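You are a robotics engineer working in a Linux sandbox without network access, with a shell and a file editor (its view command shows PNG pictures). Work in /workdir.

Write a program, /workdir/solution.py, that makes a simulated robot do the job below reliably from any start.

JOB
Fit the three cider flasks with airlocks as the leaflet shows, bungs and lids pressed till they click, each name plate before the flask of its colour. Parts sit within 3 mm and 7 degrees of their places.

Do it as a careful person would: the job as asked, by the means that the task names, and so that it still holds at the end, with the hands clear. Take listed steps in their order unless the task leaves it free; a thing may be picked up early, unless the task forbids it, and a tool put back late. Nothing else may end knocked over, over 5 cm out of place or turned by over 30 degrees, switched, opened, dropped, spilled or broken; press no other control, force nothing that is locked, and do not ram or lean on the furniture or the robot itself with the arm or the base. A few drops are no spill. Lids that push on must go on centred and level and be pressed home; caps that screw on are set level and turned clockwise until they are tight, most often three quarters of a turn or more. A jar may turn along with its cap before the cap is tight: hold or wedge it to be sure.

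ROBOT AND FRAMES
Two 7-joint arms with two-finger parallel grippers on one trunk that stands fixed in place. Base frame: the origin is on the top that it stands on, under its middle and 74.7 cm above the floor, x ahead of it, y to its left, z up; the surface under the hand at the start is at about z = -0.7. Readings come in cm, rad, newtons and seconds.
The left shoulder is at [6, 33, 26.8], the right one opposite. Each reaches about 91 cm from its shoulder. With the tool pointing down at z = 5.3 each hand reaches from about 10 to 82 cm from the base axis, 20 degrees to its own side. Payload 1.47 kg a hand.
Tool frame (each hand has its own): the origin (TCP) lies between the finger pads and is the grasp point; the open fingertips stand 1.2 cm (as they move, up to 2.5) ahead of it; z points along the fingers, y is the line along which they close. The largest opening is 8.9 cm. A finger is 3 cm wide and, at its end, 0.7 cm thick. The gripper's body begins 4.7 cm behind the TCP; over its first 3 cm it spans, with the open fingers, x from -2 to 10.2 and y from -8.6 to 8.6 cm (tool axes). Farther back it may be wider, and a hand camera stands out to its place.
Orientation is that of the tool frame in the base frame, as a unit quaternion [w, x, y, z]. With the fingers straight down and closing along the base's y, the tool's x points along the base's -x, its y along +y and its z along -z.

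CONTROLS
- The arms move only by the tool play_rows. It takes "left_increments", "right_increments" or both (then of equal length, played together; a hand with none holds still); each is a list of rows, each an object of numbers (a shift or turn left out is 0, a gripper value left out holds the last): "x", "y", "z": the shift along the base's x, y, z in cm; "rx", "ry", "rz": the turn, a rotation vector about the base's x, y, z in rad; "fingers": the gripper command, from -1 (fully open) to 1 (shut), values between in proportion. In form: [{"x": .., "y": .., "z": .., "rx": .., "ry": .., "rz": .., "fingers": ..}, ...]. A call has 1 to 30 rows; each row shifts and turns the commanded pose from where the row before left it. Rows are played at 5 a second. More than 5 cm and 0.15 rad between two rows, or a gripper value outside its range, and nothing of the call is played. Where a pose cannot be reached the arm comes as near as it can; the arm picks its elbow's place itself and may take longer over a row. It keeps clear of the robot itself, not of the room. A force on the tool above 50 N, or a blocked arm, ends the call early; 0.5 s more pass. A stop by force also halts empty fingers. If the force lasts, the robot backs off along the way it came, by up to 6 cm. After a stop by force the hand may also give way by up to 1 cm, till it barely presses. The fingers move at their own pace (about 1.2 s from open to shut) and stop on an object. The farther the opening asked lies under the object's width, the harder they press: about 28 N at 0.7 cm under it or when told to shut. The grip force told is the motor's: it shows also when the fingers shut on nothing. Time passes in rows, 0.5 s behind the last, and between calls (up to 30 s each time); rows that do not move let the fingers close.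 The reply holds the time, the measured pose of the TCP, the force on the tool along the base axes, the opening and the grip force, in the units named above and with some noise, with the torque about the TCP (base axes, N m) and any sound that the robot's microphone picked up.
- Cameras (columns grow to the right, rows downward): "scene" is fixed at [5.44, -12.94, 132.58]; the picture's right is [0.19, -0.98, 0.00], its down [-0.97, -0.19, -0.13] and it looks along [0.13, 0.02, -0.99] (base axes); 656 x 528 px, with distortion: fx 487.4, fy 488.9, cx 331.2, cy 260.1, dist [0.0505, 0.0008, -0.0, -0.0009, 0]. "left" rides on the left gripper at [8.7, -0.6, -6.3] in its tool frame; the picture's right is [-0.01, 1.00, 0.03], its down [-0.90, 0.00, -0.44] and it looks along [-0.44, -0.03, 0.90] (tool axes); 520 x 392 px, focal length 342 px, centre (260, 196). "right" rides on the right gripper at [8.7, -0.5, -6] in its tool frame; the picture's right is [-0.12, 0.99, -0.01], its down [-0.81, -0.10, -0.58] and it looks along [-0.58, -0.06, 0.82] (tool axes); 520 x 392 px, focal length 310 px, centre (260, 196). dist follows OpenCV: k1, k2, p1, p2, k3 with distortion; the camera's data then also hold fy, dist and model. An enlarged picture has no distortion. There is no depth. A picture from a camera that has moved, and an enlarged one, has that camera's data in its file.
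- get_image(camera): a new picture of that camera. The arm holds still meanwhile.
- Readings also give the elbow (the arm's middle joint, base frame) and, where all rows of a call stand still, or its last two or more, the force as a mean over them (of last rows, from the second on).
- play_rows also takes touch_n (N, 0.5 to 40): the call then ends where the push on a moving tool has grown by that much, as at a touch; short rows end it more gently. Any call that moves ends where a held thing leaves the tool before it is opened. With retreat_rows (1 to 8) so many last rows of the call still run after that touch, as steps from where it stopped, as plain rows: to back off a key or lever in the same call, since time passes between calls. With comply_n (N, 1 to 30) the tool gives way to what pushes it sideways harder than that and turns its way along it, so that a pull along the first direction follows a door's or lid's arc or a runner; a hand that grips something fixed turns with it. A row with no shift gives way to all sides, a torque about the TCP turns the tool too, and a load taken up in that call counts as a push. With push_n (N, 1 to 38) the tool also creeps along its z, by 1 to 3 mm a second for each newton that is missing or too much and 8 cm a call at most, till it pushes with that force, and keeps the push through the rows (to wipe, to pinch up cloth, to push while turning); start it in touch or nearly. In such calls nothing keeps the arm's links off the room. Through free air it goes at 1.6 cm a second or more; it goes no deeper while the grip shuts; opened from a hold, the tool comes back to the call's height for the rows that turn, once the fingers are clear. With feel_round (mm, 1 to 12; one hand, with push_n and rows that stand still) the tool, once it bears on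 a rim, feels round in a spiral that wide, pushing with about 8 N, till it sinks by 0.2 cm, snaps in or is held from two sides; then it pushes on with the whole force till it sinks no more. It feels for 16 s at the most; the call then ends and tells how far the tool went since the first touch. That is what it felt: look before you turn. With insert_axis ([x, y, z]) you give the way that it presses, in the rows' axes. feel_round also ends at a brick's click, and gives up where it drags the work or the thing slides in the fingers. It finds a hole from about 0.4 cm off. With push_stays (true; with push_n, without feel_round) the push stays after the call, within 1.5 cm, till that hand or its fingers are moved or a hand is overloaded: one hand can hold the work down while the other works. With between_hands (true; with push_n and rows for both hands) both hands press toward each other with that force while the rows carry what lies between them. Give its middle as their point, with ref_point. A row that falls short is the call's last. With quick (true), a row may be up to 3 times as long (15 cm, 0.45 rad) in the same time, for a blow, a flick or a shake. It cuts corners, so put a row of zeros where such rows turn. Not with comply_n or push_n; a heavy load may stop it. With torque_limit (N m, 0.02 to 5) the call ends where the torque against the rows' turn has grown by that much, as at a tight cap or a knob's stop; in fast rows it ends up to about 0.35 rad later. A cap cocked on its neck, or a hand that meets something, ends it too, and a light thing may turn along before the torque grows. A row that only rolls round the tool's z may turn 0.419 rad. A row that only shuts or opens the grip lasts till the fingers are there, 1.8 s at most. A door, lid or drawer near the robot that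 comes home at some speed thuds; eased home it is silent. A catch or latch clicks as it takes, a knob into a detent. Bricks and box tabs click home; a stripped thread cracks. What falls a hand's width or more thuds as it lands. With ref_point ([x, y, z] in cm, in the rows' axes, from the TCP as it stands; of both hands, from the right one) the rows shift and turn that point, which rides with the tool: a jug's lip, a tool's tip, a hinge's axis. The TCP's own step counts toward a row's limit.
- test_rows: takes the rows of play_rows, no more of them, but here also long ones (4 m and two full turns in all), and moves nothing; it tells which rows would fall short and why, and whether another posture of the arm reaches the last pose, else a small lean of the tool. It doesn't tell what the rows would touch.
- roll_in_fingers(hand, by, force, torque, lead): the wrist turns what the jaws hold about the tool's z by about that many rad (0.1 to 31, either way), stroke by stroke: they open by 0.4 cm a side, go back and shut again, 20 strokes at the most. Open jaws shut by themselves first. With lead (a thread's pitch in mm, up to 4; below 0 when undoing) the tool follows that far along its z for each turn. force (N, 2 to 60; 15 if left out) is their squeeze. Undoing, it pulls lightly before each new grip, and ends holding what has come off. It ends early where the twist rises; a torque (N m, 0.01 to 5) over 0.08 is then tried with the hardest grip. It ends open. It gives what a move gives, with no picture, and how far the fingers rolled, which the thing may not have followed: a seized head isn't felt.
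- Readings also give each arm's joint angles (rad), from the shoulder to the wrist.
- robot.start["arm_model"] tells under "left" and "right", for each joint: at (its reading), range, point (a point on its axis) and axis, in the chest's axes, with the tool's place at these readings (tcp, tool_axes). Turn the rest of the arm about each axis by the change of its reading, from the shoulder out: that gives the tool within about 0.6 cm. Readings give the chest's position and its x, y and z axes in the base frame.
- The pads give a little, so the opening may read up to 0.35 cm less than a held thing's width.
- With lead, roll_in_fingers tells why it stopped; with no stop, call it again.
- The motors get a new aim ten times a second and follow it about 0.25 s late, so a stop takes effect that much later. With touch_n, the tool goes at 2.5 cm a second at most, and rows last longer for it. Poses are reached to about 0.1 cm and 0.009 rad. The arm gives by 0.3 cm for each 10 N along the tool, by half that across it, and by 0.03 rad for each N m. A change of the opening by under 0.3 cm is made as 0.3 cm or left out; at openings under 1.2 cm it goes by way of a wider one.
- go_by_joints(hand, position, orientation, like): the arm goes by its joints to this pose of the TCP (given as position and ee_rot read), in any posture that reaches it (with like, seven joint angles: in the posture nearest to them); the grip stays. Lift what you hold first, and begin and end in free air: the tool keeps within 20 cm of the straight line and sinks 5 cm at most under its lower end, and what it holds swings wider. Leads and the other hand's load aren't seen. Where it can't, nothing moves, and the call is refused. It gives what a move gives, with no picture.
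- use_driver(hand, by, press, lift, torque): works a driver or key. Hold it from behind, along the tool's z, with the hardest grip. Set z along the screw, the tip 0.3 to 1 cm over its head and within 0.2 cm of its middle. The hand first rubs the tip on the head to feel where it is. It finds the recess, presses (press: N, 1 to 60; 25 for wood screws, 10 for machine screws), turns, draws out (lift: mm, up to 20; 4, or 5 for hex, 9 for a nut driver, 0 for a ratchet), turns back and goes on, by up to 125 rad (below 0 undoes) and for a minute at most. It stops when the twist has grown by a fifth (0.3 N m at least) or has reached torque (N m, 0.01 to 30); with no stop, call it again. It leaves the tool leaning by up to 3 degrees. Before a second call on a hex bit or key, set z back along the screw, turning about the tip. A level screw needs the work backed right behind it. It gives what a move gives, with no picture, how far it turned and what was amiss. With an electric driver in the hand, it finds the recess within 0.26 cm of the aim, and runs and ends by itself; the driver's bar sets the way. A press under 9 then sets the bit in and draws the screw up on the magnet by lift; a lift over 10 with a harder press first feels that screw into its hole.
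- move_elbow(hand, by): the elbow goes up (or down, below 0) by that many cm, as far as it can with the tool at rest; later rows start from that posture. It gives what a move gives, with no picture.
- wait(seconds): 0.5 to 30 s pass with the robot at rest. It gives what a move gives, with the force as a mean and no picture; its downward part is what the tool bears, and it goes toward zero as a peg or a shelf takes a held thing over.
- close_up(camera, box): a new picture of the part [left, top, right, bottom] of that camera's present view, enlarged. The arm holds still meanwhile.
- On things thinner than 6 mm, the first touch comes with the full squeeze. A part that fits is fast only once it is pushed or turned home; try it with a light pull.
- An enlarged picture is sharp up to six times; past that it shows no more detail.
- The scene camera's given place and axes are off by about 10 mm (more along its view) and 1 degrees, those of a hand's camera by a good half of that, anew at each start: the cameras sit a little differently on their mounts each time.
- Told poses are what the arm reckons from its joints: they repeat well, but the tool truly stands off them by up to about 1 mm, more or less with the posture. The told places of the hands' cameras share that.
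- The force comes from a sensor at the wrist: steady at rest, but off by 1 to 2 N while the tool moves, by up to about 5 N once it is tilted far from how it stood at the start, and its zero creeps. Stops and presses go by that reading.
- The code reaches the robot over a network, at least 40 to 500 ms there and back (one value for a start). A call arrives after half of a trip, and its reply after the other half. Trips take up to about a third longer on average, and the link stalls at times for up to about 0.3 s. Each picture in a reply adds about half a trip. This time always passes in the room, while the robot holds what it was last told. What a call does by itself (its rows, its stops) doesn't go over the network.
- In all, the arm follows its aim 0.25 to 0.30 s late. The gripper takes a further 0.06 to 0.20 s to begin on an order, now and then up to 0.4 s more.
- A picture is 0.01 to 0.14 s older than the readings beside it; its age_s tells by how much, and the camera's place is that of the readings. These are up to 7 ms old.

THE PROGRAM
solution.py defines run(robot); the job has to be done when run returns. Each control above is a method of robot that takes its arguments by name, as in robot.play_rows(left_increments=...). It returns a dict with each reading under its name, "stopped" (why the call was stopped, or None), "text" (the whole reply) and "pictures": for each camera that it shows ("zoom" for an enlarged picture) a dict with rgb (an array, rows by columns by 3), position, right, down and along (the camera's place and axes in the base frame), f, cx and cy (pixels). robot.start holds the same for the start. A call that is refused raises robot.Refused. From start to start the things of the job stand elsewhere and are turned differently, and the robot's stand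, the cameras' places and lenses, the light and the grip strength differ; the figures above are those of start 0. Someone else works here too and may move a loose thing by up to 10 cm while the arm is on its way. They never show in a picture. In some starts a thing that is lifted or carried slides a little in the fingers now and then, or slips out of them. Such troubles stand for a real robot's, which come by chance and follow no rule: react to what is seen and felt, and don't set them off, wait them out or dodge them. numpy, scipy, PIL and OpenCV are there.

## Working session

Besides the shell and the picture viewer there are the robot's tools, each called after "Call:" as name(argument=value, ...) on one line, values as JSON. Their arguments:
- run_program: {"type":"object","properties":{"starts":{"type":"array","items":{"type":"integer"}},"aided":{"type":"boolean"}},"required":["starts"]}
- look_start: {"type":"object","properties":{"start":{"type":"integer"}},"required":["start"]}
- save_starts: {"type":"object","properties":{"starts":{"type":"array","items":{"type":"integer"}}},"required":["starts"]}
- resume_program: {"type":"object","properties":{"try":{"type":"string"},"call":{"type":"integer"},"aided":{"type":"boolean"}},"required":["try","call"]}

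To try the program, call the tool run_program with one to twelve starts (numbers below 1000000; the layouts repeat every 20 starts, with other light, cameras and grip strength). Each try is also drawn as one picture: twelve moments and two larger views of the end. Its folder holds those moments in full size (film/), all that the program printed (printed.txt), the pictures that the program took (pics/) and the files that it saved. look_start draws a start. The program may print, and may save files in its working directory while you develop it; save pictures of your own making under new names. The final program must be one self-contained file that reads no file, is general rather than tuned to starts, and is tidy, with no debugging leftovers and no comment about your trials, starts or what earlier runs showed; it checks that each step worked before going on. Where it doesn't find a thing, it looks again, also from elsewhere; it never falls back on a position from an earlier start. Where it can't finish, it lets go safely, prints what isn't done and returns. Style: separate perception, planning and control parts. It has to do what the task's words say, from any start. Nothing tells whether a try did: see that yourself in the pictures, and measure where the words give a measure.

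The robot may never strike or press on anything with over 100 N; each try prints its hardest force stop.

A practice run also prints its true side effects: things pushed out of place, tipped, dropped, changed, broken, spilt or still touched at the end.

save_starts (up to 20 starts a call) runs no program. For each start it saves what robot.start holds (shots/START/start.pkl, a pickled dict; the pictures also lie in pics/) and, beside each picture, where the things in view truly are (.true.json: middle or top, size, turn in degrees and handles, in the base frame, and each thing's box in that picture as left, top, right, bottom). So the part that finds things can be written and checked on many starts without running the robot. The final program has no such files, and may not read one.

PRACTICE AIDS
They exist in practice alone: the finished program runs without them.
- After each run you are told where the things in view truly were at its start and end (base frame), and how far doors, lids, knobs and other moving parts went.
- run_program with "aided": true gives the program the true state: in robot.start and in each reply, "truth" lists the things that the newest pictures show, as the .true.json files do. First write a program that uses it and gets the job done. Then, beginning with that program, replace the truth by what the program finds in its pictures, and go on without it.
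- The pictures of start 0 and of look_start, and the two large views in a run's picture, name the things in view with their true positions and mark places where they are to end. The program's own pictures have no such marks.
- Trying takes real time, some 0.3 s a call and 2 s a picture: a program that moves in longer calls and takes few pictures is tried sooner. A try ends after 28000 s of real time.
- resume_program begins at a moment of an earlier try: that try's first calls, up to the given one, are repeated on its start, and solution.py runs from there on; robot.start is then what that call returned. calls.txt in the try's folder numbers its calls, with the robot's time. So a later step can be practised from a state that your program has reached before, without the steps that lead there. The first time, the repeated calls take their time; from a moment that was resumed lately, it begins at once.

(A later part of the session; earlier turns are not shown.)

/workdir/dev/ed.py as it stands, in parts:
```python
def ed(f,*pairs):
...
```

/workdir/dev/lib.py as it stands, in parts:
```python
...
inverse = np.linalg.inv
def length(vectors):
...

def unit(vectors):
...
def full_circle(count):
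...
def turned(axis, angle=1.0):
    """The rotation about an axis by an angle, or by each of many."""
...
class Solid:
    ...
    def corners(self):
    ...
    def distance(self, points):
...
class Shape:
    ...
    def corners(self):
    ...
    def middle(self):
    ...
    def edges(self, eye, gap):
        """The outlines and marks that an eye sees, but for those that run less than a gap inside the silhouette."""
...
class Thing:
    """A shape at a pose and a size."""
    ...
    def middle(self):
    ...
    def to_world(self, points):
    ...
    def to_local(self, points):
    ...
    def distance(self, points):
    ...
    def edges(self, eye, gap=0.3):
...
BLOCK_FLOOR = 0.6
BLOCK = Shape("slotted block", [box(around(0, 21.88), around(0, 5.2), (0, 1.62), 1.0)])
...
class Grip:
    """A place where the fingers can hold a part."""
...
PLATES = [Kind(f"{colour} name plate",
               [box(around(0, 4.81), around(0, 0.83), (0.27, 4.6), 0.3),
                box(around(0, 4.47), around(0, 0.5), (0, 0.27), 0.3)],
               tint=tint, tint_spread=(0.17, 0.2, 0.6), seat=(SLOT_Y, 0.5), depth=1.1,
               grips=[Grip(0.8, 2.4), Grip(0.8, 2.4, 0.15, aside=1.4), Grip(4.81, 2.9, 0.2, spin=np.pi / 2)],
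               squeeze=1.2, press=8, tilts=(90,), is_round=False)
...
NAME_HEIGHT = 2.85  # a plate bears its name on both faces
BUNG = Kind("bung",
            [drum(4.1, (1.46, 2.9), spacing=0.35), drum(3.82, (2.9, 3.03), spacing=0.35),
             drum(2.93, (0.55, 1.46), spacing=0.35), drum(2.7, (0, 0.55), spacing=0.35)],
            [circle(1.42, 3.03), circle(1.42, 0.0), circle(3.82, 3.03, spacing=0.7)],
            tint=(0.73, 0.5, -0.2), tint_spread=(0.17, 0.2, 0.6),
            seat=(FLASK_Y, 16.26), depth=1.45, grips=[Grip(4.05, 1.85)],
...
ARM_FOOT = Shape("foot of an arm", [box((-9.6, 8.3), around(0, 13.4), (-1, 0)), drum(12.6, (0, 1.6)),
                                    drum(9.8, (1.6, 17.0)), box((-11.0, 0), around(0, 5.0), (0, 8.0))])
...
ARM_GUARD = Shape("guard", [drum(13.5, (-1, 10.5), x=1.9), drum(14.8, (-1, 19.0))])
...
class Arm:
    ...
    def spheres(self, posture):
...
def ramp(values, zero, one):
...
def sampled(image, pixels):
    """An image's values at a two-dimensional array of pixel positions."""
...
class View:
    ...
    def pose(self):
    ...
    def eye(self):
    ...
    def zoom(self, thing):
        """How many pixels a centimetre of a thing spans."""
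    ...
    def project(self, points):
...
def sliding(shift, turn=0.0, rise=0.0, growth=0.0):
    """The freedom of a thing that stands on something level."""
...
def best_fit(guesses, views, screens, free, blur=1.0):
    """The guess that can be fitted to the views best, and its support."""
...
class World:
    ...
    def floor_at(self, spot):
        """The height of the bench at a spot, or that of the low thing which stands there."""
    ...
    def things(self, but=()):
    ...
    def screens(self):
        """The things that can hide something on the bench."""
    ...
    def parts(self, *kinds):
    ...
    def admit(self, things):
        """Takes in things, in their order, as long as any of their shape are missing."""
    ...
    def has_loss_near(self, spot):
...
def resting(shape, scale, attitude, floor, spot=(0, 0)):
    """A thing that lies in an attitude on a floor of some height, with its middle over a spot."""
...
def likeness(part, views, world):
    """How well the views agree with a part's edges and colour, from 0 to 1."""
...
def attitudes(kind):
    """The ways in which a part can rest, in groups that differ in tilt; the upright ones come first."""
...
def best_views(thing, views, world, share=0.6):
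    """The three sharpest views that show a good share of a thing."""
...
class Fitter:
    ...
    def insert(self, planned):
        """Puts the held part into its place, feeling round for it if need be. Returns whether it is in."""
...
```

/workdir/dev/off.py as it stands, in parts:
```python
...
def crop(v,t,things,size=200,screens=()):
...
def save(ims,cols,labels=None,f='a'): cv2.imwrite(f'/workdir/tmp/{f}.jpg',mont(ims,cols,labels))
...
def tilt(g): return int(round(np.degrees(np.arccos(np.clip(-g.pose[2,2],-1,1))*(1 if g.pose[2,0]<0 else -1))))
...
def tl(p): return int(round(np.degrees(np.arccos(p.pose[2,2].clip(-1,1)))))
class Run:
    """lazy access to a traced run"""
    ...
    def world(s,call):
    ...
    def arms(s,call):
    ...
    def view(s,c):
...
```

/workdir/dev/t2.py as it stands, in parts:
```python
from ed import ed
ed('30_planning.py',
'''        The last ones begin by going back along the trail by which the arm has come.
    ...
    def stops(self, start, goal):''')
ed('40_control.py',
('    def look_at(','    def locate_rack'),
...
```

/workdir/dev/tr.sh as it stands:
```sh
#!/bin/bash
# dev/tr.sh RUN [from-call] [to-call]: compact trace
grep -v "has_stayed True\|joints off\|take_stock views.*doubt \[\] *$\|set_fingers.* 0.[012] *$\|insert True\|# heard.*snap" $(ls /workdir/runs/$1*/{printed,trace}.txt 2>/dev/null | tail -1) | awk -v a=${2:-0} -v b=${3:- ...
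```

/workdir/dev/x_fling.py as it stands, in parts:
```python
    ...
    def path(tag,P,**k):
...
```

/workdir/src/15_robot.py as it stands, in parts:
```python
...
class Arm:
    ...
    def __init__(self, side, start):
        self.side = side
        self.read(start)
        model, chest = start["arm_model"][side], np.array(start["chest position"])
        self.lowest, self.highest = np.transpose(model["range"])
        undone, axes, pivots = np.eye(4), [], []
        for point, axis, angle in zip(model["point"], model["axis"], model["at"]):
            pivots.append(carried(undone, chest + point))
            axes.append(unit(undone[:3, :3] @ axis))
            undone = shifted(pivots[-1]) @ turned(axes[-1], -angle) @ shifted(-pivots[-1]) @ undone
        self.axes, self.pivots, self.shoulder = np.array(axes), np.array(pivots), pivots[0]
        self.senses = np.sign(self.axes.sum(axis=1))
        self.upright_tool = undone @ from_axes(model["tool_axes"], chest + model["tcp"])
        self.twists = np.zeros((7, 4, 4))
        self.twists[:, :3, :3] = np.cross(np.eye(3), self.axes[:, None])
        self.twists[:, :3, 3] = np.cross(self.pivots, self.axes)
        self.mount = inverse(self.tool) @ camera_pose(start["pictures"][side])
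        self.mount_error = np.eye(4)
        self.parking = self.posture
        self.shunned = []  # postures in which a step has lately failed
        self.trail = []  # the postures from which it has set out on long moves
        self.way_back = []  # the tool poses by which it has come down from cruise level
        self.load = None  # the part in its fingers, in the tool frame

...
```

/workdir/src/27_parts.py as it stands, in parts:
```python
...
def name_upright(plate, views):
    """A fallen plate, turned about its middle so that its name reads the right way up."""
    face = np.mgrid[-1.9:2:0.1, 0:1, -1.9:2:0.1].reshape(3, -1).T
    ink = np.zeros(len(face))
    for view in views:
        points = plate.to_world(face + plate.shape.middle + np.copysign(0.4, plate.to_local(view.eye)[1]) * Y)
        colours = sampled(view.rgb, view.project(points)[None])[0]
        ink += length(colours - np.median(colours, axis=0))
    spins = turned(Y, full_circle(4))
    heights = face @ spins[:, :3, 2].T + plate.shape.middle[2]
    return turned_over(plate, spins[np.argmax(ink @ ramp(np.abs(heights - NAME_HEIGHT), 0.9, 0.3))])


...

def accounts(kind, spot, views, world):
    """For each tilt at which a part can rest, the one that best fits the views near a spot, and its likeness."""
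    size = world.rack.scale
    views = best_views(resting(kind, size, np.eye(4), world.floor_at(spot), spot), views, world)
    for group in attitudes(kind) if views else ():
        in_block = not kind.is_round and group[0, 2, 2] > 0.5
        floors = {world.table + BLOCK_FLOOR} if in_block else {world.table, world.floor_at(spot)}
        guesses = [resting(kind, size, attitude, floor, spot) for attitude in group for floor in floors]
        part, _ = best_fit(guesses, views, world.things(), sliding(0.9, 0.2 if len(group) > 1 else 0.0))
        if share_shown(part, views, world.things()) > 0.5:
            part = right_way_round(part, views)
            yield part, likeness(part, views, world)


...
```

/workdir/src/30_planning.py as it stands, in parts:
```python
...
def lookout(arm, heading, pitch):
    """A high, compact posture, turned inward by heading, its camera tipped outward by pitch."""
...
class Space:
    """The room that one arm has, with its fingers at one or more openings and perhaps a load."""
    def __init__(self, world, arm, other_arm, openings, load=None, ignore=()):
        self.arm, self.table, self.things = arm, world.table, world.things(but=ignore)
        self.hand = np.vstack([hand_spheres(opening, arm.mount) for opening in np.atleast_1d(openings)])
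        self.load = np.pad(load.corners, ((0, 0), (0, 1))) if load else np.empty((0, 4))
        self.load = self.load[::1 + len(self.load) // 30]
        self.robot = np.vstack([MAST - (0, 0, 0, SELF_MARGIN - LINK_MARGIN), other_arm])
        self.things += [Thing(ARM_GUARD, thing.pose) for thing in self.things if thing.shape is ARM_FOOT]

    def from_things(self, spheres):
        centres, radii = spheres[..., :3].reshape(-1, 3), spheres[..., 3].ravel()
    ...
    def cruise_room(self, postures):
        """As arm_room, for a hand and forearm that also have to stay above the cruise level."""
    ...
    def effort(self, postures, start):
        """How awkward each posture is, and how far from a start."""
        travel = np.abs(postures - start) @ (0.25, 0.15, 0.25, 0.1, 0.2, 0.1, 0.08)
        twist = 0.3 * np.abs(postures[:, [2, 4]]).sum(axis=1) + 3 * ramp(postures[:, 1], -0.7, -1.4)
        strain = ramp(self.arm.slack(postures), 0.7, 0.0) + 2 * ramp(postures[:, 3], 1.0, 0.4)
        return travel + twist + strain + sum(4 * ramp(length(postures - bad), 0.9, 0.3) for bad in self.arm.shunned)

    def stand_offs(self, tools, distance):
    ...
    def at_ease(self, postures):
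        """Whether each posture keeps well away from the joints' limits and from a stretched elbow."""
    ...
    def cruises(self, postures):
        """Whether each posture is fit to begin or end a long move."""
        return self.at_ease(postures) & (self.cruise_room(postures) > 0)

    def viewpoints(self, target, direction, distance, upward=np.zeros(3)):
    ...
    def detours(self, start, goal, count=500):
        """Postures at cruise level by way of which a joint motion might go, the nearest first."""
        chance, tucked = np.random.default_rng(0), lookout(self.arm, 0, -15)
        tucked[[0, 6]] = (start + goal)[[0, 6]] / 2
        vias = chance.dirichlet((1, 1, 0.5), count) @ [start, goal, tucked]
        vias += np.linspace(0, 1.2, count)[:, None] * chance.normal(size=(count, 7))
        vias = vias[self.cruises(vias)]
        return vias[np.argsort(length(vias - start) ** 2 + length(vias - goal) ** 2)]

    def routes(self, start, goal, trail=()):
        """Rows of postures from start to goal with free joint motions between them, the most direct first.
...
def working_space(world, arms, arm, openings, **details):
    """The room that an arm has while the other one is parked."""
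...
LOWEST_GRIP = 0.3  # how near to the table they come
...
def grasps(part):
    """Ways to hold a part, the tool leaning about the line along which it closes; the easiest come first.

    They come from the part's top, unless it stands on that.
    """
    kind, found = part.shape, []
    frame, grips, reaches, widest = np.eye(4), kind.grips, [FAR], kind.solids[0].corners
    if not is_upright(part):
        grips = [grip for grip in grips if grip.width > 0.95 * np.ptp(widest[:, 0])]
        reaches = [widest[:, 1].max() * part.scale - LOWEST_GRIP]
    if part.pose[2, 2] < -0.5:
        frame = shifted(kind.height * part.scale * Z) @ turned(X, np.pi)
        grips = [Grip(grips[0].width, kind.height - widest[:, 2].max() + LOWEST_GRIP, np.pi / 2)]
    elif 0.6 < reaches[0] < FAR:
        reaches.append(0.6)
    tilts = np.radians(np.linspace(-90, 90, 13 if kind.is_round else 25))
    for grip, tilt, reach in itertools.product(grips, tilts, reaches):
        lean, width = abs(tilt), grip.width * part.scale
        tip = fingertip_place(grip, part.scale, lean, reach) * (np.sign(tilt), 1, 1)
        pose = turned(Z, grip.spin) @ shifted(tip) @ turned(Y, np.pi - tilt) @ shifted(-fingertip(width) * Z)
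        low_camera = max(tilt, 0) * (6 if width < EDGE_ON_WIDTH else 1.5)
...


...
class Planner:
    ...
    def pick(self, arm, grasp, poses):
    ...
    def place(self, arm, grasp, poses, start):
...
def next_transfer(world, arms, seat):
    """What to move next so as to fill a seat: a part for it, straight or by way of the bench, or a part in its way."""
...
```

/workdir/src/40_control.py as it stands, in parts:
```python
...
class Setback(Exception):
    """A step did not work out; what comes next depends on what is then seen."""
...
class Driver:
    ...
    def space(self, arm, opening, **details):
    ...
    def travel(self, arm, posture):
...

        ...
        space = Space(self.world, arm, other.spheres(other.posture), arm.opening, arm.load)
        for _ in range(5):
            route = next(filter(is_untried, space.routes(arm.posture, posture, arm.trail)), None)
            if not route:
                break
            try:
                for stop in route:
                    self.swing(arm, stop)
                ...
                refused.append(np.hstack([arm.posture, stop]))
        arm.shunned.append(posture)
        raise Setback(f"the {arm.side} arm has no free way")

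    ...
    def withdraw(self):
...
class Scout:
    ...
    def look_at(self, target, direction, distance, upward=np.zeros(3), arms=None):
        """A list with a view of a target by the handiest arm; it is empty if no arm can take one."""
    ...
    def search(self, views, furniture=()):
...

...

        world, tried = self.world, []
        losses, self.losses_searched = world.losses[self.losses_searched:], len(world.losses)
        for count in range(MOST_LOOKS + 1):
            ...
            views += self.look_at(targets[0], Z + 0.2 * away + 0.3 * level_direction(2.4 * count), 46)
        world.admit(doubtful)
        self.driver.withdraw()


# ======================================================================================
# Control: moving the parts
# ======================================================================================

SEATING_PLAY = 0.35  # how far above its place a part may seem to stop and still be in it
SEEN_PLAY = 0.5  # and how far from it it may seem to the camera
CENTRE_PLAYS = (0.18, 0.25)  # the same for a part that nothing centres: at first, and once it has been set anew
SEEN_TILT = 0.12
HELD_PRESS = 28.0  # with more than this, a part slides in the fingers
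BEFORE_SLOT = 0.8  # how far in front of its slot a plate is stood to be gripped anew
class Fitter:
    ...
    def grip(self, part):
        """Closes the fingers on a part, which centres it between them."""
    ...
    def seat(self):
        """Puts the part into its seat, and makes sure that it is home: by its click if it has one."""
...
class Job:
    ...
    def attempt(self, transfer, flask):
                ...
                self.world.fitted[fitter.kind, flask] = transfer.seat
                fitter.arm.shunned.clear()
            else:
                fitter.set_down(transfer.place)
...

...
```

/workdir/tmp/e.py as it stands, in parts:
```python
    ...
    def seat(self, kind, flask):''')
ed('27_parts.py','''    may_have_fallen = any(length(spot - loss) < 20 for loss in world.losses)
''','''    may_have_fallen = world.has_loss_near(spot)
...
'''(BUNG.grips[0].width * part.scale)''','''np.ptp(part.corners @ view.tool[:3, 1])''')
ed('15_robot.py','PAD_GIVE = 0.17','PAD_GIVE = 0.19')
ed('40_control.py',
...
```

```bash
cd /workdir; sed -n 150,303p src/10_models.py; cd dev; ./tr.sh 054_start237 45 75 | cut -c1-200
```

```text
    def edges(self, eye, gap):
        """The outlines and marks that an eye sees, but for those that run less than a gap inside the silhouette."""
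        edges = np.vstack([solid.outline(eye) for solid in self.solids if solid.spacing] + self.marks)
        edges = edges[~self.hides(eye, edges[:, :3], -0.01)]
        inside, well_inside = covered_aside(self, eye, edges, [0.005, gap])
        return edges[~inside | well_inside]


@dataclass(eq=False)
class Thing:
    """A shape at a pose and a size."""

    shape: Shape
    pose: np.ndarray
    scale: float = 1.0

    @property
    def middle(self):
        return self.to_world(self.shape.middle)

    @property
    def radius(self):
        return self.shape.radius * self.scale

    @property
    def corners(self):
        return self.to_world(self.shape.corners)

    def to_world(self, points):
        return carried(self.pose, np.multiply(points, self.scale))

    def to_local(self, points):
        return (points - self.pose[:3, 3]) @ self.pose[:3, :3] / self.scale

    def distance(self, points):
        local = self.to_local(points)
        return self.scale * np.min([solid.distance(local) for solid in self.shape.solids], axis=0)

    def hides(self, eye, points, grown=0.0):
        return self.shape.hides(self.to_local(eye), self.to_local(points), grown)

    def edges(self, eye, gap=0.3):
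        edges = self.shape.edges(self.to_local(eye), gap)
        return self.to_world(edges[:, :3]), edges[:, 3:] @ self.pose[:3, :3].T


# The rack's origin is on the table under its middle; y points to its back.
FLASK_XS = (-12.5, 0.0, 12.5)
FLASK_Y = 2.85
FLASK_WIDTH = 10.2
SLOT_Y = -6.98
BOARD_TOP = 1.6
YOKE_TOP = 15.1
NECK_TOP = 17.7
LABEL_HEIGHT = 5.0

RACK = Shape(
    "rack",
    [box(around(0, 40.0), around(0, 17.5), (0, BOARD_TOP), 1.2),
     box(around(0, 40.0), around(FLASK_Y, 6.0), (14.25, YOKE_TOP), 1.0)]
    + [drum(1.3, (BOARD_TOP, 15.6), x, FLASK_Y) for x in (-19.0, 19.0)]
    + [drum(width, zs, x, FLASK_Y) for x in FLASK_XS for width, zs in (
        (FLASK_WIDTH, (BOARD_TOP, 10.0)), (9.2, (10.0, 11.5)), (7.2, (11.5, 13.0)), (4.3, (13.0, NECK_TOP)))]
    + [box(around(x, 2.3), around(y, 2.3), (0, 0.3)) for x in (-21.15, 21.15) for y in (-2.75, 4.15)],
    [rectangle(around(x, 4.9), around(SLOT_Y, 0.9), BOARD_TOP, 0.4) for x in FLASK_XS]
    + [circle(4.3, NECK_TOP, x, FLASK_Y, 1.0) for x in FLASK_XS])

BLOCK_SLOTS = (-7.8, 0.0, 7.8)
BLOCK_FLOOR = 0.6
BLOCK = Shape("slotted block", [box(around(0, 21.88), around(0, 5.2), (0, 1.62), 1.0)])
REST = Shape("airlock rest", [box(around(0, 18.87), around(0, 5.63), (0, 2.8), 1.0)],
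             [circle(1.2, 2.8, x) for x in (-6.6, 0.0, 6.6)])
LEAFLET = Shape("leaflet", [box(around(0, 43.0), (0, 0.2), (0, 31.1), 2.0, turned(X, -0.507)),
                            box(around(0, 40.0), (8.0, 19.7), (0, 13.0)),
                            box(around(0, 40.0), (14.0, 17.0), (0, 24.0))])

# The rack is screwed to a bench that stands against a wall; both have their origin under the rack's middle.
BENCH = Shape("bench", [box(around(0, 140.0), (-38.2, 49.8), (-0.1, 0), 3.0)])
WALL = Shape("wall", [box(around(0, 600), (48.8, 150), (-100, 200))])


@dataclass
class Grip:
    """A place where the fingers can hold a part."""

    width: float
    low: float  # how near to the part's foot the fingers reach
    cost: float = 0.0
    spin: float = 0.0  # from the part's y to the line along which they close
    aside: float = 0.0  # how far they stop short of its middle


@dataclass(eq=False, kw_only=True)
class Kind(Shape):
    """A kind of part. Its origin is in the middle of its foot."""

    tint: tuple  # redness, yellowness and brightness against the table, as logarithms of ratios
    tint_spread: tuple
    seat: tuple  # y and z of its place in the rack
    depth: float  # how far it goes into, or over, what takes it
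    grips: list
    squeeze: float  # how far the fingers are told to close beyond its width
    press: float  # the force with which it is pressed home
    tilts: tuple  # at which it can lie once it has fallen over, in degrees; it is laid down at the first
    is_round: bool = True
    clicks: bool = False
    let_go: float = 0.0  # how far above its place the fingers leave it

    @cached_property
    def height(self):
        """The height of its broad part."""
        return self.corners[length(self.corners[:, :2]) > 1, 2].max()


PLATES = [Kind(f"{colour} name plate",
               [box(around(0, 4.81), around(0, 0.83), (0.27, 4.6), 0.3),
                box(around(0, 4.47), around(0, 0.5), (0, 0.27), 0.3)],
               tint=tint, tint_spread=(0.17, 0.2, 0.6), seat=(SLOT_Y, 0.5), depth=1.1,
               grips=[Grip(0.8, 2.4), Grip(0.8, 2.4, 0.15, aside=1.4), Grip(4.81, 2.9, 0.2, spin=np.pi / 2)],
               squeeze=1.2, press=8, tilts=(90,), is_round=False)
          for colour, tint in (("red", (0.9, 0.17, -0.3)), ("yellow", (0.18, 0.95, 0.0)),
                               ("green", (-0.38, 0.48, -0.3)))]
NAME_HEIGHT = 2.85  # a plate bears its name on both faces
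BUNG = Kind("bung",
            [drum(4.1, (1.46, 2.9), spacing=0.35), drum(3.82, (2.9, 3.03), spacing=0.35),
             drum(2.93, (0.55, 1.46), spacing=0.35), drum(2.7, (0, 0.55), spacing=0.35)],
            [circle(1.42, 3.03), circle(1.42, 0.0), circle(3.82, 3.03, spacing=0.7)],
            tint=(0.73, 0.5, -0.2), tint_spread=(0.17, 0.2, 0.6),
            seat=(FLASK_Y, 16.26), depth=1.45, grips=[Grip(4.05, 1.85)],
            squeeze=1.5, press=40, tilts=(90, 65, 180), clicks=True)
CUP = Kind("cup",
           [drum(4.2, (2.86, 7.42), spacing=0.35), drum(0.92, (0, 2.86), spacing=0.35), drum(1.0, (7.42, 7.84))],
           [circle(3.69, 7.42), circle(0.67, 7.84)],
           tint=(0.01, 0.06, -0.3), tint_spread=(0.07, 0.09, 1.1),
           seat=(FLASK_Y, 16.66), depth=2.6, grips=[Grip(4.15, 4.3), Grip(4.15, 5.8, 0.6)],
           squeeze=0.8, press=12, tilts=(90, 164))
BELL = Kind("bell", [drum(2.485, (0, 3.39), spacing=0.25), drum(2.18, (3.39, 3.6))],
            [circle(1.9, 0.0), circle(2.18, 3.6, spacing=0.2)],
            tint=(-0.38, -0.43, -0.3), tint_spread=(0.17, 0.2, 0.6),
            seat=(FLASK_Y, 21.16), depth=3.3, grips=[Grip(2.47, 2.5), Grip(2.47, 3.15, 0.25)],
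            squeeze=0.7, press=0, tilts=(90, 180), let_go=0.7)
# A lid is let go before it bears on the cup: a held one jolts the cup, and the bell in it then slides aside.
LID = Kind("lid",
           [drum(4.84, (0, 1.24), spacing=0.4), drum(3.97, (1.24, 2.34), spacing=0.4), drum(3.67, (2.34, 2.49))],
           [circle(4.4, 0.0), circle(3.67, 2.49)],
           tint=(0.07, 0.08, -1.1), tint_spread=(0.09, 0.11, 0.4),
           seat=(FLASK_Y, 23.28), depth=0.8, grips=[Grip(4.3, 1.4), Grip(4.9, 0.3, 0.5)],
           squeeze=1.5, press=40, tilts=(107, 180), clicks=True, let_go=0.7)
AIRLOCK = [BUNG, CUP, BELL, LID]
KINDS = PLATES + AIRLOCK
FURNITURE = [LEAFLET, BLOCK, REST]


 51 135 look_at [25.51 -18.05 1.15] 
 53 142 look_at [25.51 -18.05 1.15] 
 58 153 look_at [20.44 10.55 0.15] 
 60 160 ==== left yellow@[15.65 9.91 1.99]/0 w0.8 tilt 45->45 seat True 
 65 174 follow_up yellow@[15.47 10.33 1.99]/0 err[-0.03 0.43 0.49]/90 s1.00 l0.53
 70 183 set_fingers -0.42 -> 0.81 27.9 
```

```bash
cd /workdir/dev; cat > /tmp/t237.py <<'E'
import sys; sys.path.insert(0,'/workdir/dev')
from off import *
np.set_printoptions(precision=2,suppress=True,linewidth=200)
R=Run('054_start237'); w=R.world(51); arms=R.arms(51)
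cs=[c for c in sorted(R.logs) if 49<c<70]; print(cs)
vs=[R.view(c) for c in cs]
Y_=PLATES[1]
print([t for t in vs[2].truth if 'yellow' in t['name'] and 'plate' in t['name']])
w.loose=[t for t in w.loose if t.shape is not Y_]
spot=np.array([15.5,9.9,1.5]); w.losses=[spot]
v3=best_views(resting(Y_,w.rack.scale,np.eye(4),w.table,spot),vs[:3],w)
g=[resting(Y_,w.rack.scale,a,f,spot) for a in attitudes(Y_)[0] for f in (w.table,w.table+.6)]
p,s=best_fit(g,v3,w.things(),sliding(.9,.2)); print(len(v3),p.pose[2,3]-w.table,p.middle,s,likeness(p,v3,w))
face = np.mgrid[-1.9:2:0.1, 0:1, -1.9:2:0.1].reshape(3, -1).T
ims=[]
for v in vs:
    points = p.to_world(face + p.shape.middle + np.copysign(0.4, p.to_local(v.eye)[1]) * Y)
    col = sampled(v.rgb, v.project(points)[None])[0]; ink=length(col-np.median(col,axis=0))
    spins = turned(Y, full_circle(4)); heights = face @ spins[:, :3, 2].T + p.shape.middle[2]
    print(unit(p.to_local(v.eye)), v.zoom(p), ink @ ramp(np.abs(heights - NAME_HEIGHT), 0.9, 0.3))
    ims+= [crop(v,p,[],240), cv2.resize(col.reshape(39,39,3).transpose(1,0,2)[::-1,:,::-1].astype(np.uint8),(240,240))]
save(ims,6)
E
python /tmp/t237.py
```

```text
[51, 53, 58, 65, 67]
[{'name': 'yellow name plate', 'centre': [15.5, 9.9, 1.5], 'size': [4.7, 0.8, 4.5], 'yaw': 110.0, 'tilt': 90, 'foot_top_z': [-0.9, 3.8]}]
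1 0.0 [15.6   9.99  1.39] 0.642448697331617 0.5806902756093312
[-0.51 -0.1   0.85] 7.105107949054536 [1941.65 1919.82 1485.44 1465.68]
[-0.29  0.26  0.92] 8.500432420827531 [ 3253.34  8284.84 12188.82 12083.75]
[-0.11 -0.04  0.99] 7.715481889977706 [12364.39 16384.55 14589.83 13907.4 ]
[-0.15  0.01  0.99] 14.461525595629205 [11383.53 11778.56 11555.34 16537.5 ]
[-0.01  0.    1.  ] 21.463667098342633 [18975.44  8170.5  16959.64 14364.8 ]
```

View /workdir/tmp/a.jpg

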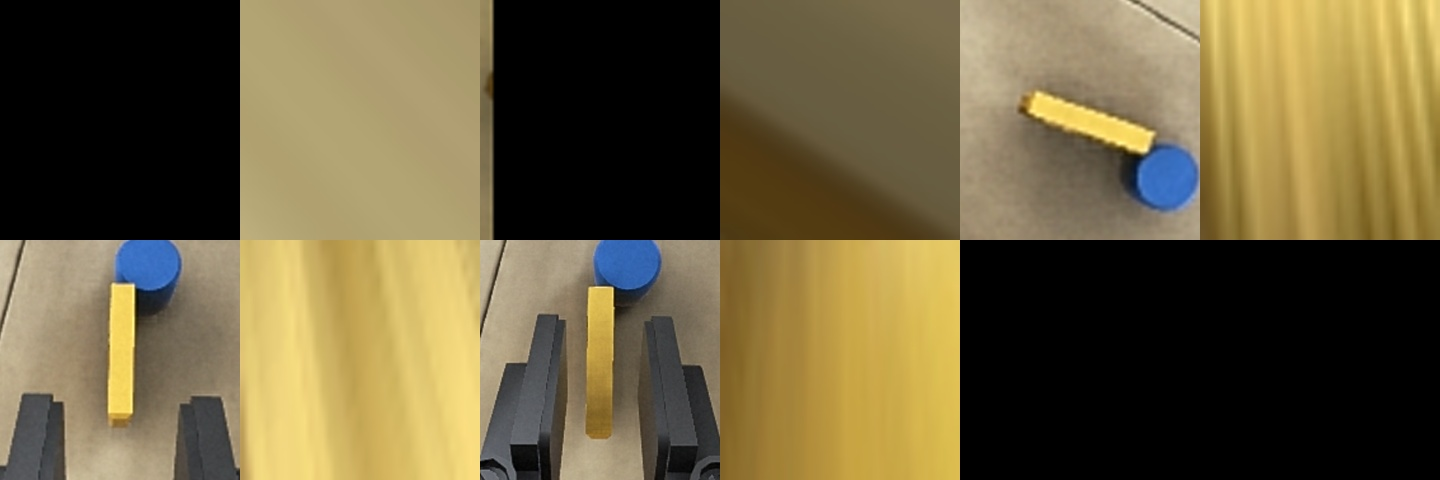

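```bash
cd /workdir/dev; grep -n -A8 "^def sliding" ../src/20_perception.py; cat > /tmp/e1.py <<'E'
from ed import ed
ed('15_robot.py','''        self.trail = []''','''        self.unreached = []  # and those to which it has found no way
        self.trail = []''')
ed('40_control.py','''        arm.shunned.append(posture)
        raise Setback(f"the {arm.side} arm has no free way")''','''        arm.unreached.append(posture)
        raise Setback(f"the {arm.side} arm has no free way")''',
'''                fitter.arm.shunned.clear()
''','''                fitter.arm.shunned, fitter.arm.unreached = [], []
''',
'''        world, tried = self.world, []
''','''        world, known, tried = self.world, list(self.world.loose), []
''',
'''        world.admit(doubtful)
        self.driver.withdraw()
''','''        world.admit(doubtful)
        for plate in world.parts(*PLATES):
            if plate not in known and stands_free(plate, world):
                self.read_name(plate)
        self.driver.withdraw()

    def read_name(self, plate):
        """Looks at both faces of a plate that stands free, to tell on which of its edges."""
        views = [view for side in (1, -1) for view in self.look_at(plate.middle, Z + side * plate.pose[:3, 1], 46)]
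        if views := best_views(plate, views, self.world):
            seen, _ = best_fit([plate], views, self.world.screens(), sliding(0.4, 0.1))
            plate.pose = name_upright(seen, views).pose
''')
ed('30_planning.py','''        return travel + twist + strain + sum(4 * ramp(length(postures - bad), 0.9, 0.3) for bad in self.arm.shunned)
''','''        failures = sum(ramp(length(postures - bad), 0.9, 0.3) for bad in self.arm.shunned + self.arm.unreached)
        return travel + twist + strain + 4 * failures
''',
'''        return self.at_ease(postures) & (self.cruise_room(postures) > 0)
''','''        untried = np.all([length(postures - bad) > 0.3 for bad in self.arm.unreached], axis=0)
        return untried & self.at_ease(postures) & (self.cruise_room(postures) > 0)
''',
'''        grips = [grip for grip in grips if grip.width > 0.95 * np.ptp(widest[:, 0])]
        reaches = [widest[:, 1].max() * part.scale - LOWEST_GRIP]
''','''        is_on_edge = not kind.is_round and abs(part.pose[2, 0]) > 0.8
        grips = [grip for grip in grips if (grip.width < 0.95 * np.ptp(widest[:, 0])) == is_on_edge]
        reaches = [widest[:, 0 if is_on_edge else 1].max() * part.scale - LOWEST_GRIP]
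''',
'''        grips = [Grip(grips[0].width, kind.height - widest[:, 2].max() + LOWEST_GRIP, np.pi / 2)]
''','''        grips = [replace(grips[0], low=kind.height - widest[:, 2].max() + LOWEST_GRIP, cost=np.pi / 2)]
''')
ed('27_parts.py','''    """A fallen plate, turned about its middle so that its name reads the right way up."""
    face = np.mgrid[-1.9:2:0.1, 0:1, -1.9:2:0.1].reshape(3, -1).T
    ink = np.zeros(len(face))
    for view in views:
        points = plate.to_world(face + plate.shape.middle + np.copysign(0.4, plate.to_local(view.eye)[1]) * Y)
        colours = sampled(view.rgb, view.project(points)[None])[0]
        ink += length(colours - np.median(colours, axis=0))
''','''    """A fallen plate, turned about its middle so that its name reads the right way up, if a view shows a face."""
    face = np.mgrid[-1.9:2:0.1, 0:1, -1.9:2:0.1].reshape(3, -1).T
    ink = np.zeros(len(face))
    for view in views:
        facing = unit(plate.to_local(view.eye))[1]
        points = plate.to_world(face + plate.shape.middle + np.copysign(0.4, facing) * Y)
        colours = sampled(view.rgb, view.project(points)[None])[0]
        ink += ramp(abs(facing), 0.2, 0.4) * length(colours - np.median(colours, axis=0))
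''',
'''def accounts(kind, spot, views, world):''','''def stands_free(plate, world):
    """Whether a plate stands on an edge, but not in a slot."""
    return abs(plate.pose[2, 1]) < 0.6 and abs(plate.corners[:, 2].min() - world.table - BLOCK_FLOOR) > 0.3


def floors_at(spot, is_standing_plate, world):
    """The heights at which a part can rest at a spot. A plate stands in the block, unless it has fallen beside it."""
    floors = {world.table, world.floor_at(spot)}
    if not is_standing_plate:
        return floors
    is_astray = world.has_loss_near(spot) and any(block.distance(spot[None]) > 2 for block in world.parts(BLOCK))
    return {world.table + BLOCK_FLOOR} | (floors if is_astray else set())


def accounts(kind, spot, views, world):''',
'''        in_block = not kind.is_round and group[0, 2, 2] > 0.5
        floors = {world.table + BLOCK_FLOOR} if in_block else {world.table, world.floor_at(spot)}
''','''        floors = floors_at(spot, not kind.is_round and group[0, 2, 2] > 0.5, world)
''')
E
PYTHONPATH=. python /tmp/e1.py; python build.py; cat > /tmp/t3.py <<'E'
import sys; sys.path.insert(0,'/workdir/dev')
from off import *
import time
np.set_printoptions(precision=2,suppress=True,linewidth=200)
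R=Run('054_start230'); w=R.world(209); arms=R.arms(209)
for i in range(3):
    t=next_transfer(w,arms,w.seat(BUNG,2)); print(t and (t.pick.arm.side,t.pick.entry_posture,t.pick.entry[:3,3]))
    if not t: break
    a=t.pick.arm; print(' route',len(next(working_space(w,arms,a,5.1).routes(a.posture,t.pick.entry_posture),[]))); a.unreached.append(t.pick.entry_posture)
R=Run('054_start237'); arms=R.arms(51); Y_=PLATES[1]
for spin in (1,2,3):
  for spot,yaw_ in (((15.5,14),110),((40,10),20)):
    w=R.world(51); w.loose=[t for t in w.loose if t.shape is not Y_]
    p=resting(Y_,w.rack.scale,turned(Z,np.radians(yaw_))@turned(Y,spin*np.pi/2),w.table,np.array(spot)); w.loose.append(p)
    out=[]
    for k in range(3):
        t0=time.time(); t=next_transfer(w,arms,w.seat(Y_,1))
        out.append(t and (t.pick.arm.side,round(t.grasp.width,1),tilt(t.grasp),bool(t.seat),round(time.time()-t0)))
        if not t or t.seat: break
        w.loose.remove(t.part); q=replace(t.part,pose=t.place.goal@inverse(t.grasp.pose)); w.loose.append(q); out.append((q.shape.name,tl(q)))
    print(spin,spot,out)
E
python /tmp/t3.py
```

```text
111:def sliding(shift, turn=0.0, rise=0.0, growth=0.0):
112-    """The freedom of a thing that stands on something level."""
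113-    return freedom([shift * X, shift * Y, rise * Z], [turn * Z], growth)
114-
115-
116-def varied(thing, change):
117-    middle = thing.middle
118-    pose = shifted(middle + change[:3]) @ turned(change[3:6]) @ shifted(-middle) @ thing.pose
119-    return replace(thing, pose=pose, scale=thing.scale * np.exp(change[6]))
2586 lines
('left', array([ 0.62, -0.1 ,  0.75,  1.8 ,  0.36,  1.86,  0.59]), array([ 3.64, -2.91, 34.36]))
 route 3
None
1 (15.5, 14) [('left', np.float64(0.8), 105, False, 12), ('yellow name plate', 90), ('right', np.float64(0.8), -67, False, 5), ('yellow name plate', 0), ('left', np.float64(4.7), 0, True, 1)]
1 (40, 10) [('left', np.float64(3.9), 0, False, 7), ('bung', 0), ('right', np.float64(4.2), 0, False, 23), ('lid', 0), ('left', np.float64(0.8), -60, False, 4), ('yellow name plate', 0)]
2 (15.5, 14) [('left', np.float64(0.8), -165, False, 25), ('yellow name plate', 180), ('right', np.float64(4.7), 128, False, 3), ('yellow name plate', 90), ('left', np.float64(4.7), -60, False, 2), ('yellow name plate', 0)]
2 (40, 10) [('left', np.float64(4.7), 128, False, 3), ('yellow name plate', 90), ('right', np.float64(4.7), 38, False, 1), ('yellow name plate', 0), ('left', np.float64(4.7), 0, True, 1)]
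3 (15.5, 14) [('right', np.float64(4.0), 0, False, 9), ('cup', 0), ('right', np.float64(0.8), -60, False, 33), ('yellow name plate', 90), ('right', np.float64(0.8), -52, True, 0)]
3 (40, 10) [('left', np.float64(3.9), 0, False, 6), ('bung', 0), ('right', np.float64(4.2), 0, False, 21), ('lid', 0), ('left', np.float64(0.8), -67, False, 3), ('yellow name plate', 0)]
```

```bash
cd /workdir/dev; cat > /tmp/e1.py <<'E'
from ed import ed
ed('30_planning.py','''        self.things += [Thing(ARM_GUARD, thing.pose) for thing in self.things if thing.shape is ARM_FOOT]
''','''        self.things += [Thing(ARM_GUARD, thing.pose) for thing in self.things if thing.shape is ARM_FOOT]
        self.chance = np.random.default_rng(0)
''',
'''        """Postures at cruise level by way of which a joint motion might go, the nearest first."""
        chance, tucked = np.random.default_rng(0), lookout(self.arm, 0, -15)
''','''        """Postures at cruise level by way of which a joint motion might go, the nearest first; new ones each time."""
        chance, tucked = self.chance, lookout(self.arm, 0, -15)
''')
ed('40_control.py','''        for _ in range(5):
            route = next(filter(is_untried, space.routes(arm.posture, posture, arm.trail)), None)
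            if not route:
                break
            try:
''','''        routes = (next(filter(is_untried, space.routes(arm.posture, posture, arm.trail)), None) for _ in range(6))
        for route in filter(None, routes):
            try:
''')
E
PYTHONPATH=. python /tmp/e1.py; python build.py; cat > /tmp/t3.py <<'E'
import sys; sys.path.insert(0,'/workdir/dev')
from off import *
import time
np.set_printoptions(precision=2,suppress=True,linewidth=200)
R=Run('054_start230'); w=R.world(209); arms=R.arms(211)
t=next_transfer(w,arms,w.seat(BUNG,2)); a,o=arms
sp=Space(w,a,o.spheres(o.posture),a.opening,None)
for i in range(6):
    t0=time.time(); print(len(next(sp.routes(a.posture,t.pick.entry_posture),[])),round(time.time()-t0,1))
load=replace(t.part,pose=inverse(t.grasp.pose)); sp=Space(w,a,o.spheres(o.posture),3.5,load)
for i in range(6):
    t0=time.time(); print(len(next(sp.routes(t.pick.entry_posture,t.place.entry_posture),[])),round(time.time()-t0,1))
E
python /tmp/t3.py; python cc.py 054_start220 66 150 | grep -i -B1 "refus" | cut -c1-260 | head -50
```

```text
2585 lines
3 1.1
3 1.0
0 1.7
4 0.7
3 0.7
3 0.7
3 0.7
4 0.6
0 1.0
0 0.7
0 0.7
3 0.5
```

```bash
cd /workdir/dev; cat cc.py; cat > /tmp/t4.py <<'E'
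import sys; sys.path.insert(0,'/workdir/dev')
from off import *
np.set_printoptions(precision=2,suppress=True,linewidth=200)
R=Run('054_start220'); last=None
for i,c in enumerate(R.L['calls']):
    if c[0]=='go_by_joints' and 'left_position' not in c[2]:
        h=c[1]['hand']; print(i,h[0],np.array(last[h+'_joint angles']),np.array(c[1]['like']),str(c[2])[-110:])
    if 'left_position' in c[2]: last=c[2]
E
python /tmp/t4.py
```

```text
from off import *
R=Run(sys.argv[1]); C=R.L['calls']
args=list(map(int,sys.argv[2:]))
for a,b in zip(args[::2],args[1::2]):
  for j in range(a-1,b):
    n,k,r=C[j]
    if not isinstance(r,dict): continue
    h='left' if ('left_increments' in k or k.get('hand')=='left' or k.get('camera')=='left') else 'right'
    if h+'_position' not in r: print(j+1,n); continue
    p=np.array(r[h+'_position'])
    T={t['name'].split()[-1]:t for t in r.get('truth') or [] if length((t['centre']-p)[:2])<3.5 and t['centre'][2]>12}
    rows=k.get(h+'_increments')
    s=''
    if rows: s=str([round(sum(x.get(key,0) for x in rows),2) for key in 'xyz'])+f' n{len(rows)} t{k.get("touch_n")}'
    print(j+1,n[:4],h[0],s,p,'F',r[h+'_force'],'w',r[h+'_gripper_width'],r.get('heard') or '',' '.join(f"{a}{t['centre']}/{t['tilt']}" for a,t in T.items()))
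  print()
67 r [-1.3  -0.1  -0.08  1.   -0.01  2.02  0.01] [-1.12 -0.23 -0.03  1.54 -0.62  1.01  0.42] it found no way there; nothing moved
80 r [-0.69 -0.51  0.    2.62 -1.87 -0.98  1.23] [-0.79 -0.16  0.04  1.68 -1.    0.42  0.7 ] it found no way there; nothing moved
81 r [-0.69 -0.51  0.    2.62 -1.87 -0.98  1.23] [-0.78 -0.37  0.04  2.17 -1.31 -0.11  0.97] it found no way there; nothing moved
82 r [-0.69 -0.51  0.    2.62 -1.87 -0.98  1.23] [-0.69 -0.11  0.28  1.77 -0.92  0.99  0.46] it found no way there; nothing moved
83 r [-0.69 -0.51  0.    2.62 -1.87 -0.98  1.23] [-0.87 -0.01 -0.04  2.03 -0.81  0.01  0.89] it found no way there; nothing moved
84 r [-0.69 -0.51  0.    2.62 -1.87 -0.98  1.23] [-1.02 -0.23  0.13  1.6  -1.41  0.39  0.59] it found no way there; nothing moved
109 r [-2.09  0.44  1.1   1.96 -2.23 -1.11  1.13] [-2.23 -0.12  1.07  1.75 -0.67  0.5   1.02] it found no way there; nothing moved
111 r [-2.1   0.22  0.82  1.9  -1.61 -0.35  1.06] [-2.27  0.03  0.72  1.88 -0.94  0.46  0.91] it found no way there; nothing moved
112 r [-2.1   0.22  0.82  1.9  -1.61 -0.35  1.06] [-2.23 -0.22  0.95  1.73 -0.41  0.84  0.99] it found no way there; nothing moved
113 r [-2.1   0.22  0.82  1.9  -1.61 -0.35  1.06] [-2.17  0.06  0.74  1.46 -0.75  0.66  0.84] it found no way there; nothing moved
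114 r [-2.1   0.22  0.82  1.9  -1.61 -0.35  1.06] [-2.25  0.25  0.81  1.78 -0.5   0.29  1.01] it found no way there; nothing moved
138 r [-0.3  -0.45 -0.04  2.27 -2.42 -0.86 -1.18] [-0.07 -0.2  -0.28  2.01 -1.5   0.5   0.53] it found no way there; nothing moved
139 r [-0.3  -0.45 -0.04  2.27 -2.42 -0.86 -1.18] [-0.08 -0.   -0.28  2.04 -1.33  0.79  0.87] it found no way there; nothing moved
140 r [-0.3  -0.45 -0.04  2.27 -2.42 -0.86 -1.18] [ 0.18 -0.26 -0.09  1.94 -1.45  0.9   0.66] it found no way there; nothing moved
141 r [-0.3  -0.45 -0.04  2.27 -2.42 -0.86 -1.18] [-0.22 -0.33 -0.15  1.68 -1.87  0.34  0.4 ] it found no way there; nothing moved
142 r [-0.3  -0.45 -0.04  2.27 -2.42 -0.86 -1.18] [ 0.27 -0.02 -0.19  1.71 -1.64  0.52  0.85] it found no way there; nothing moved
```

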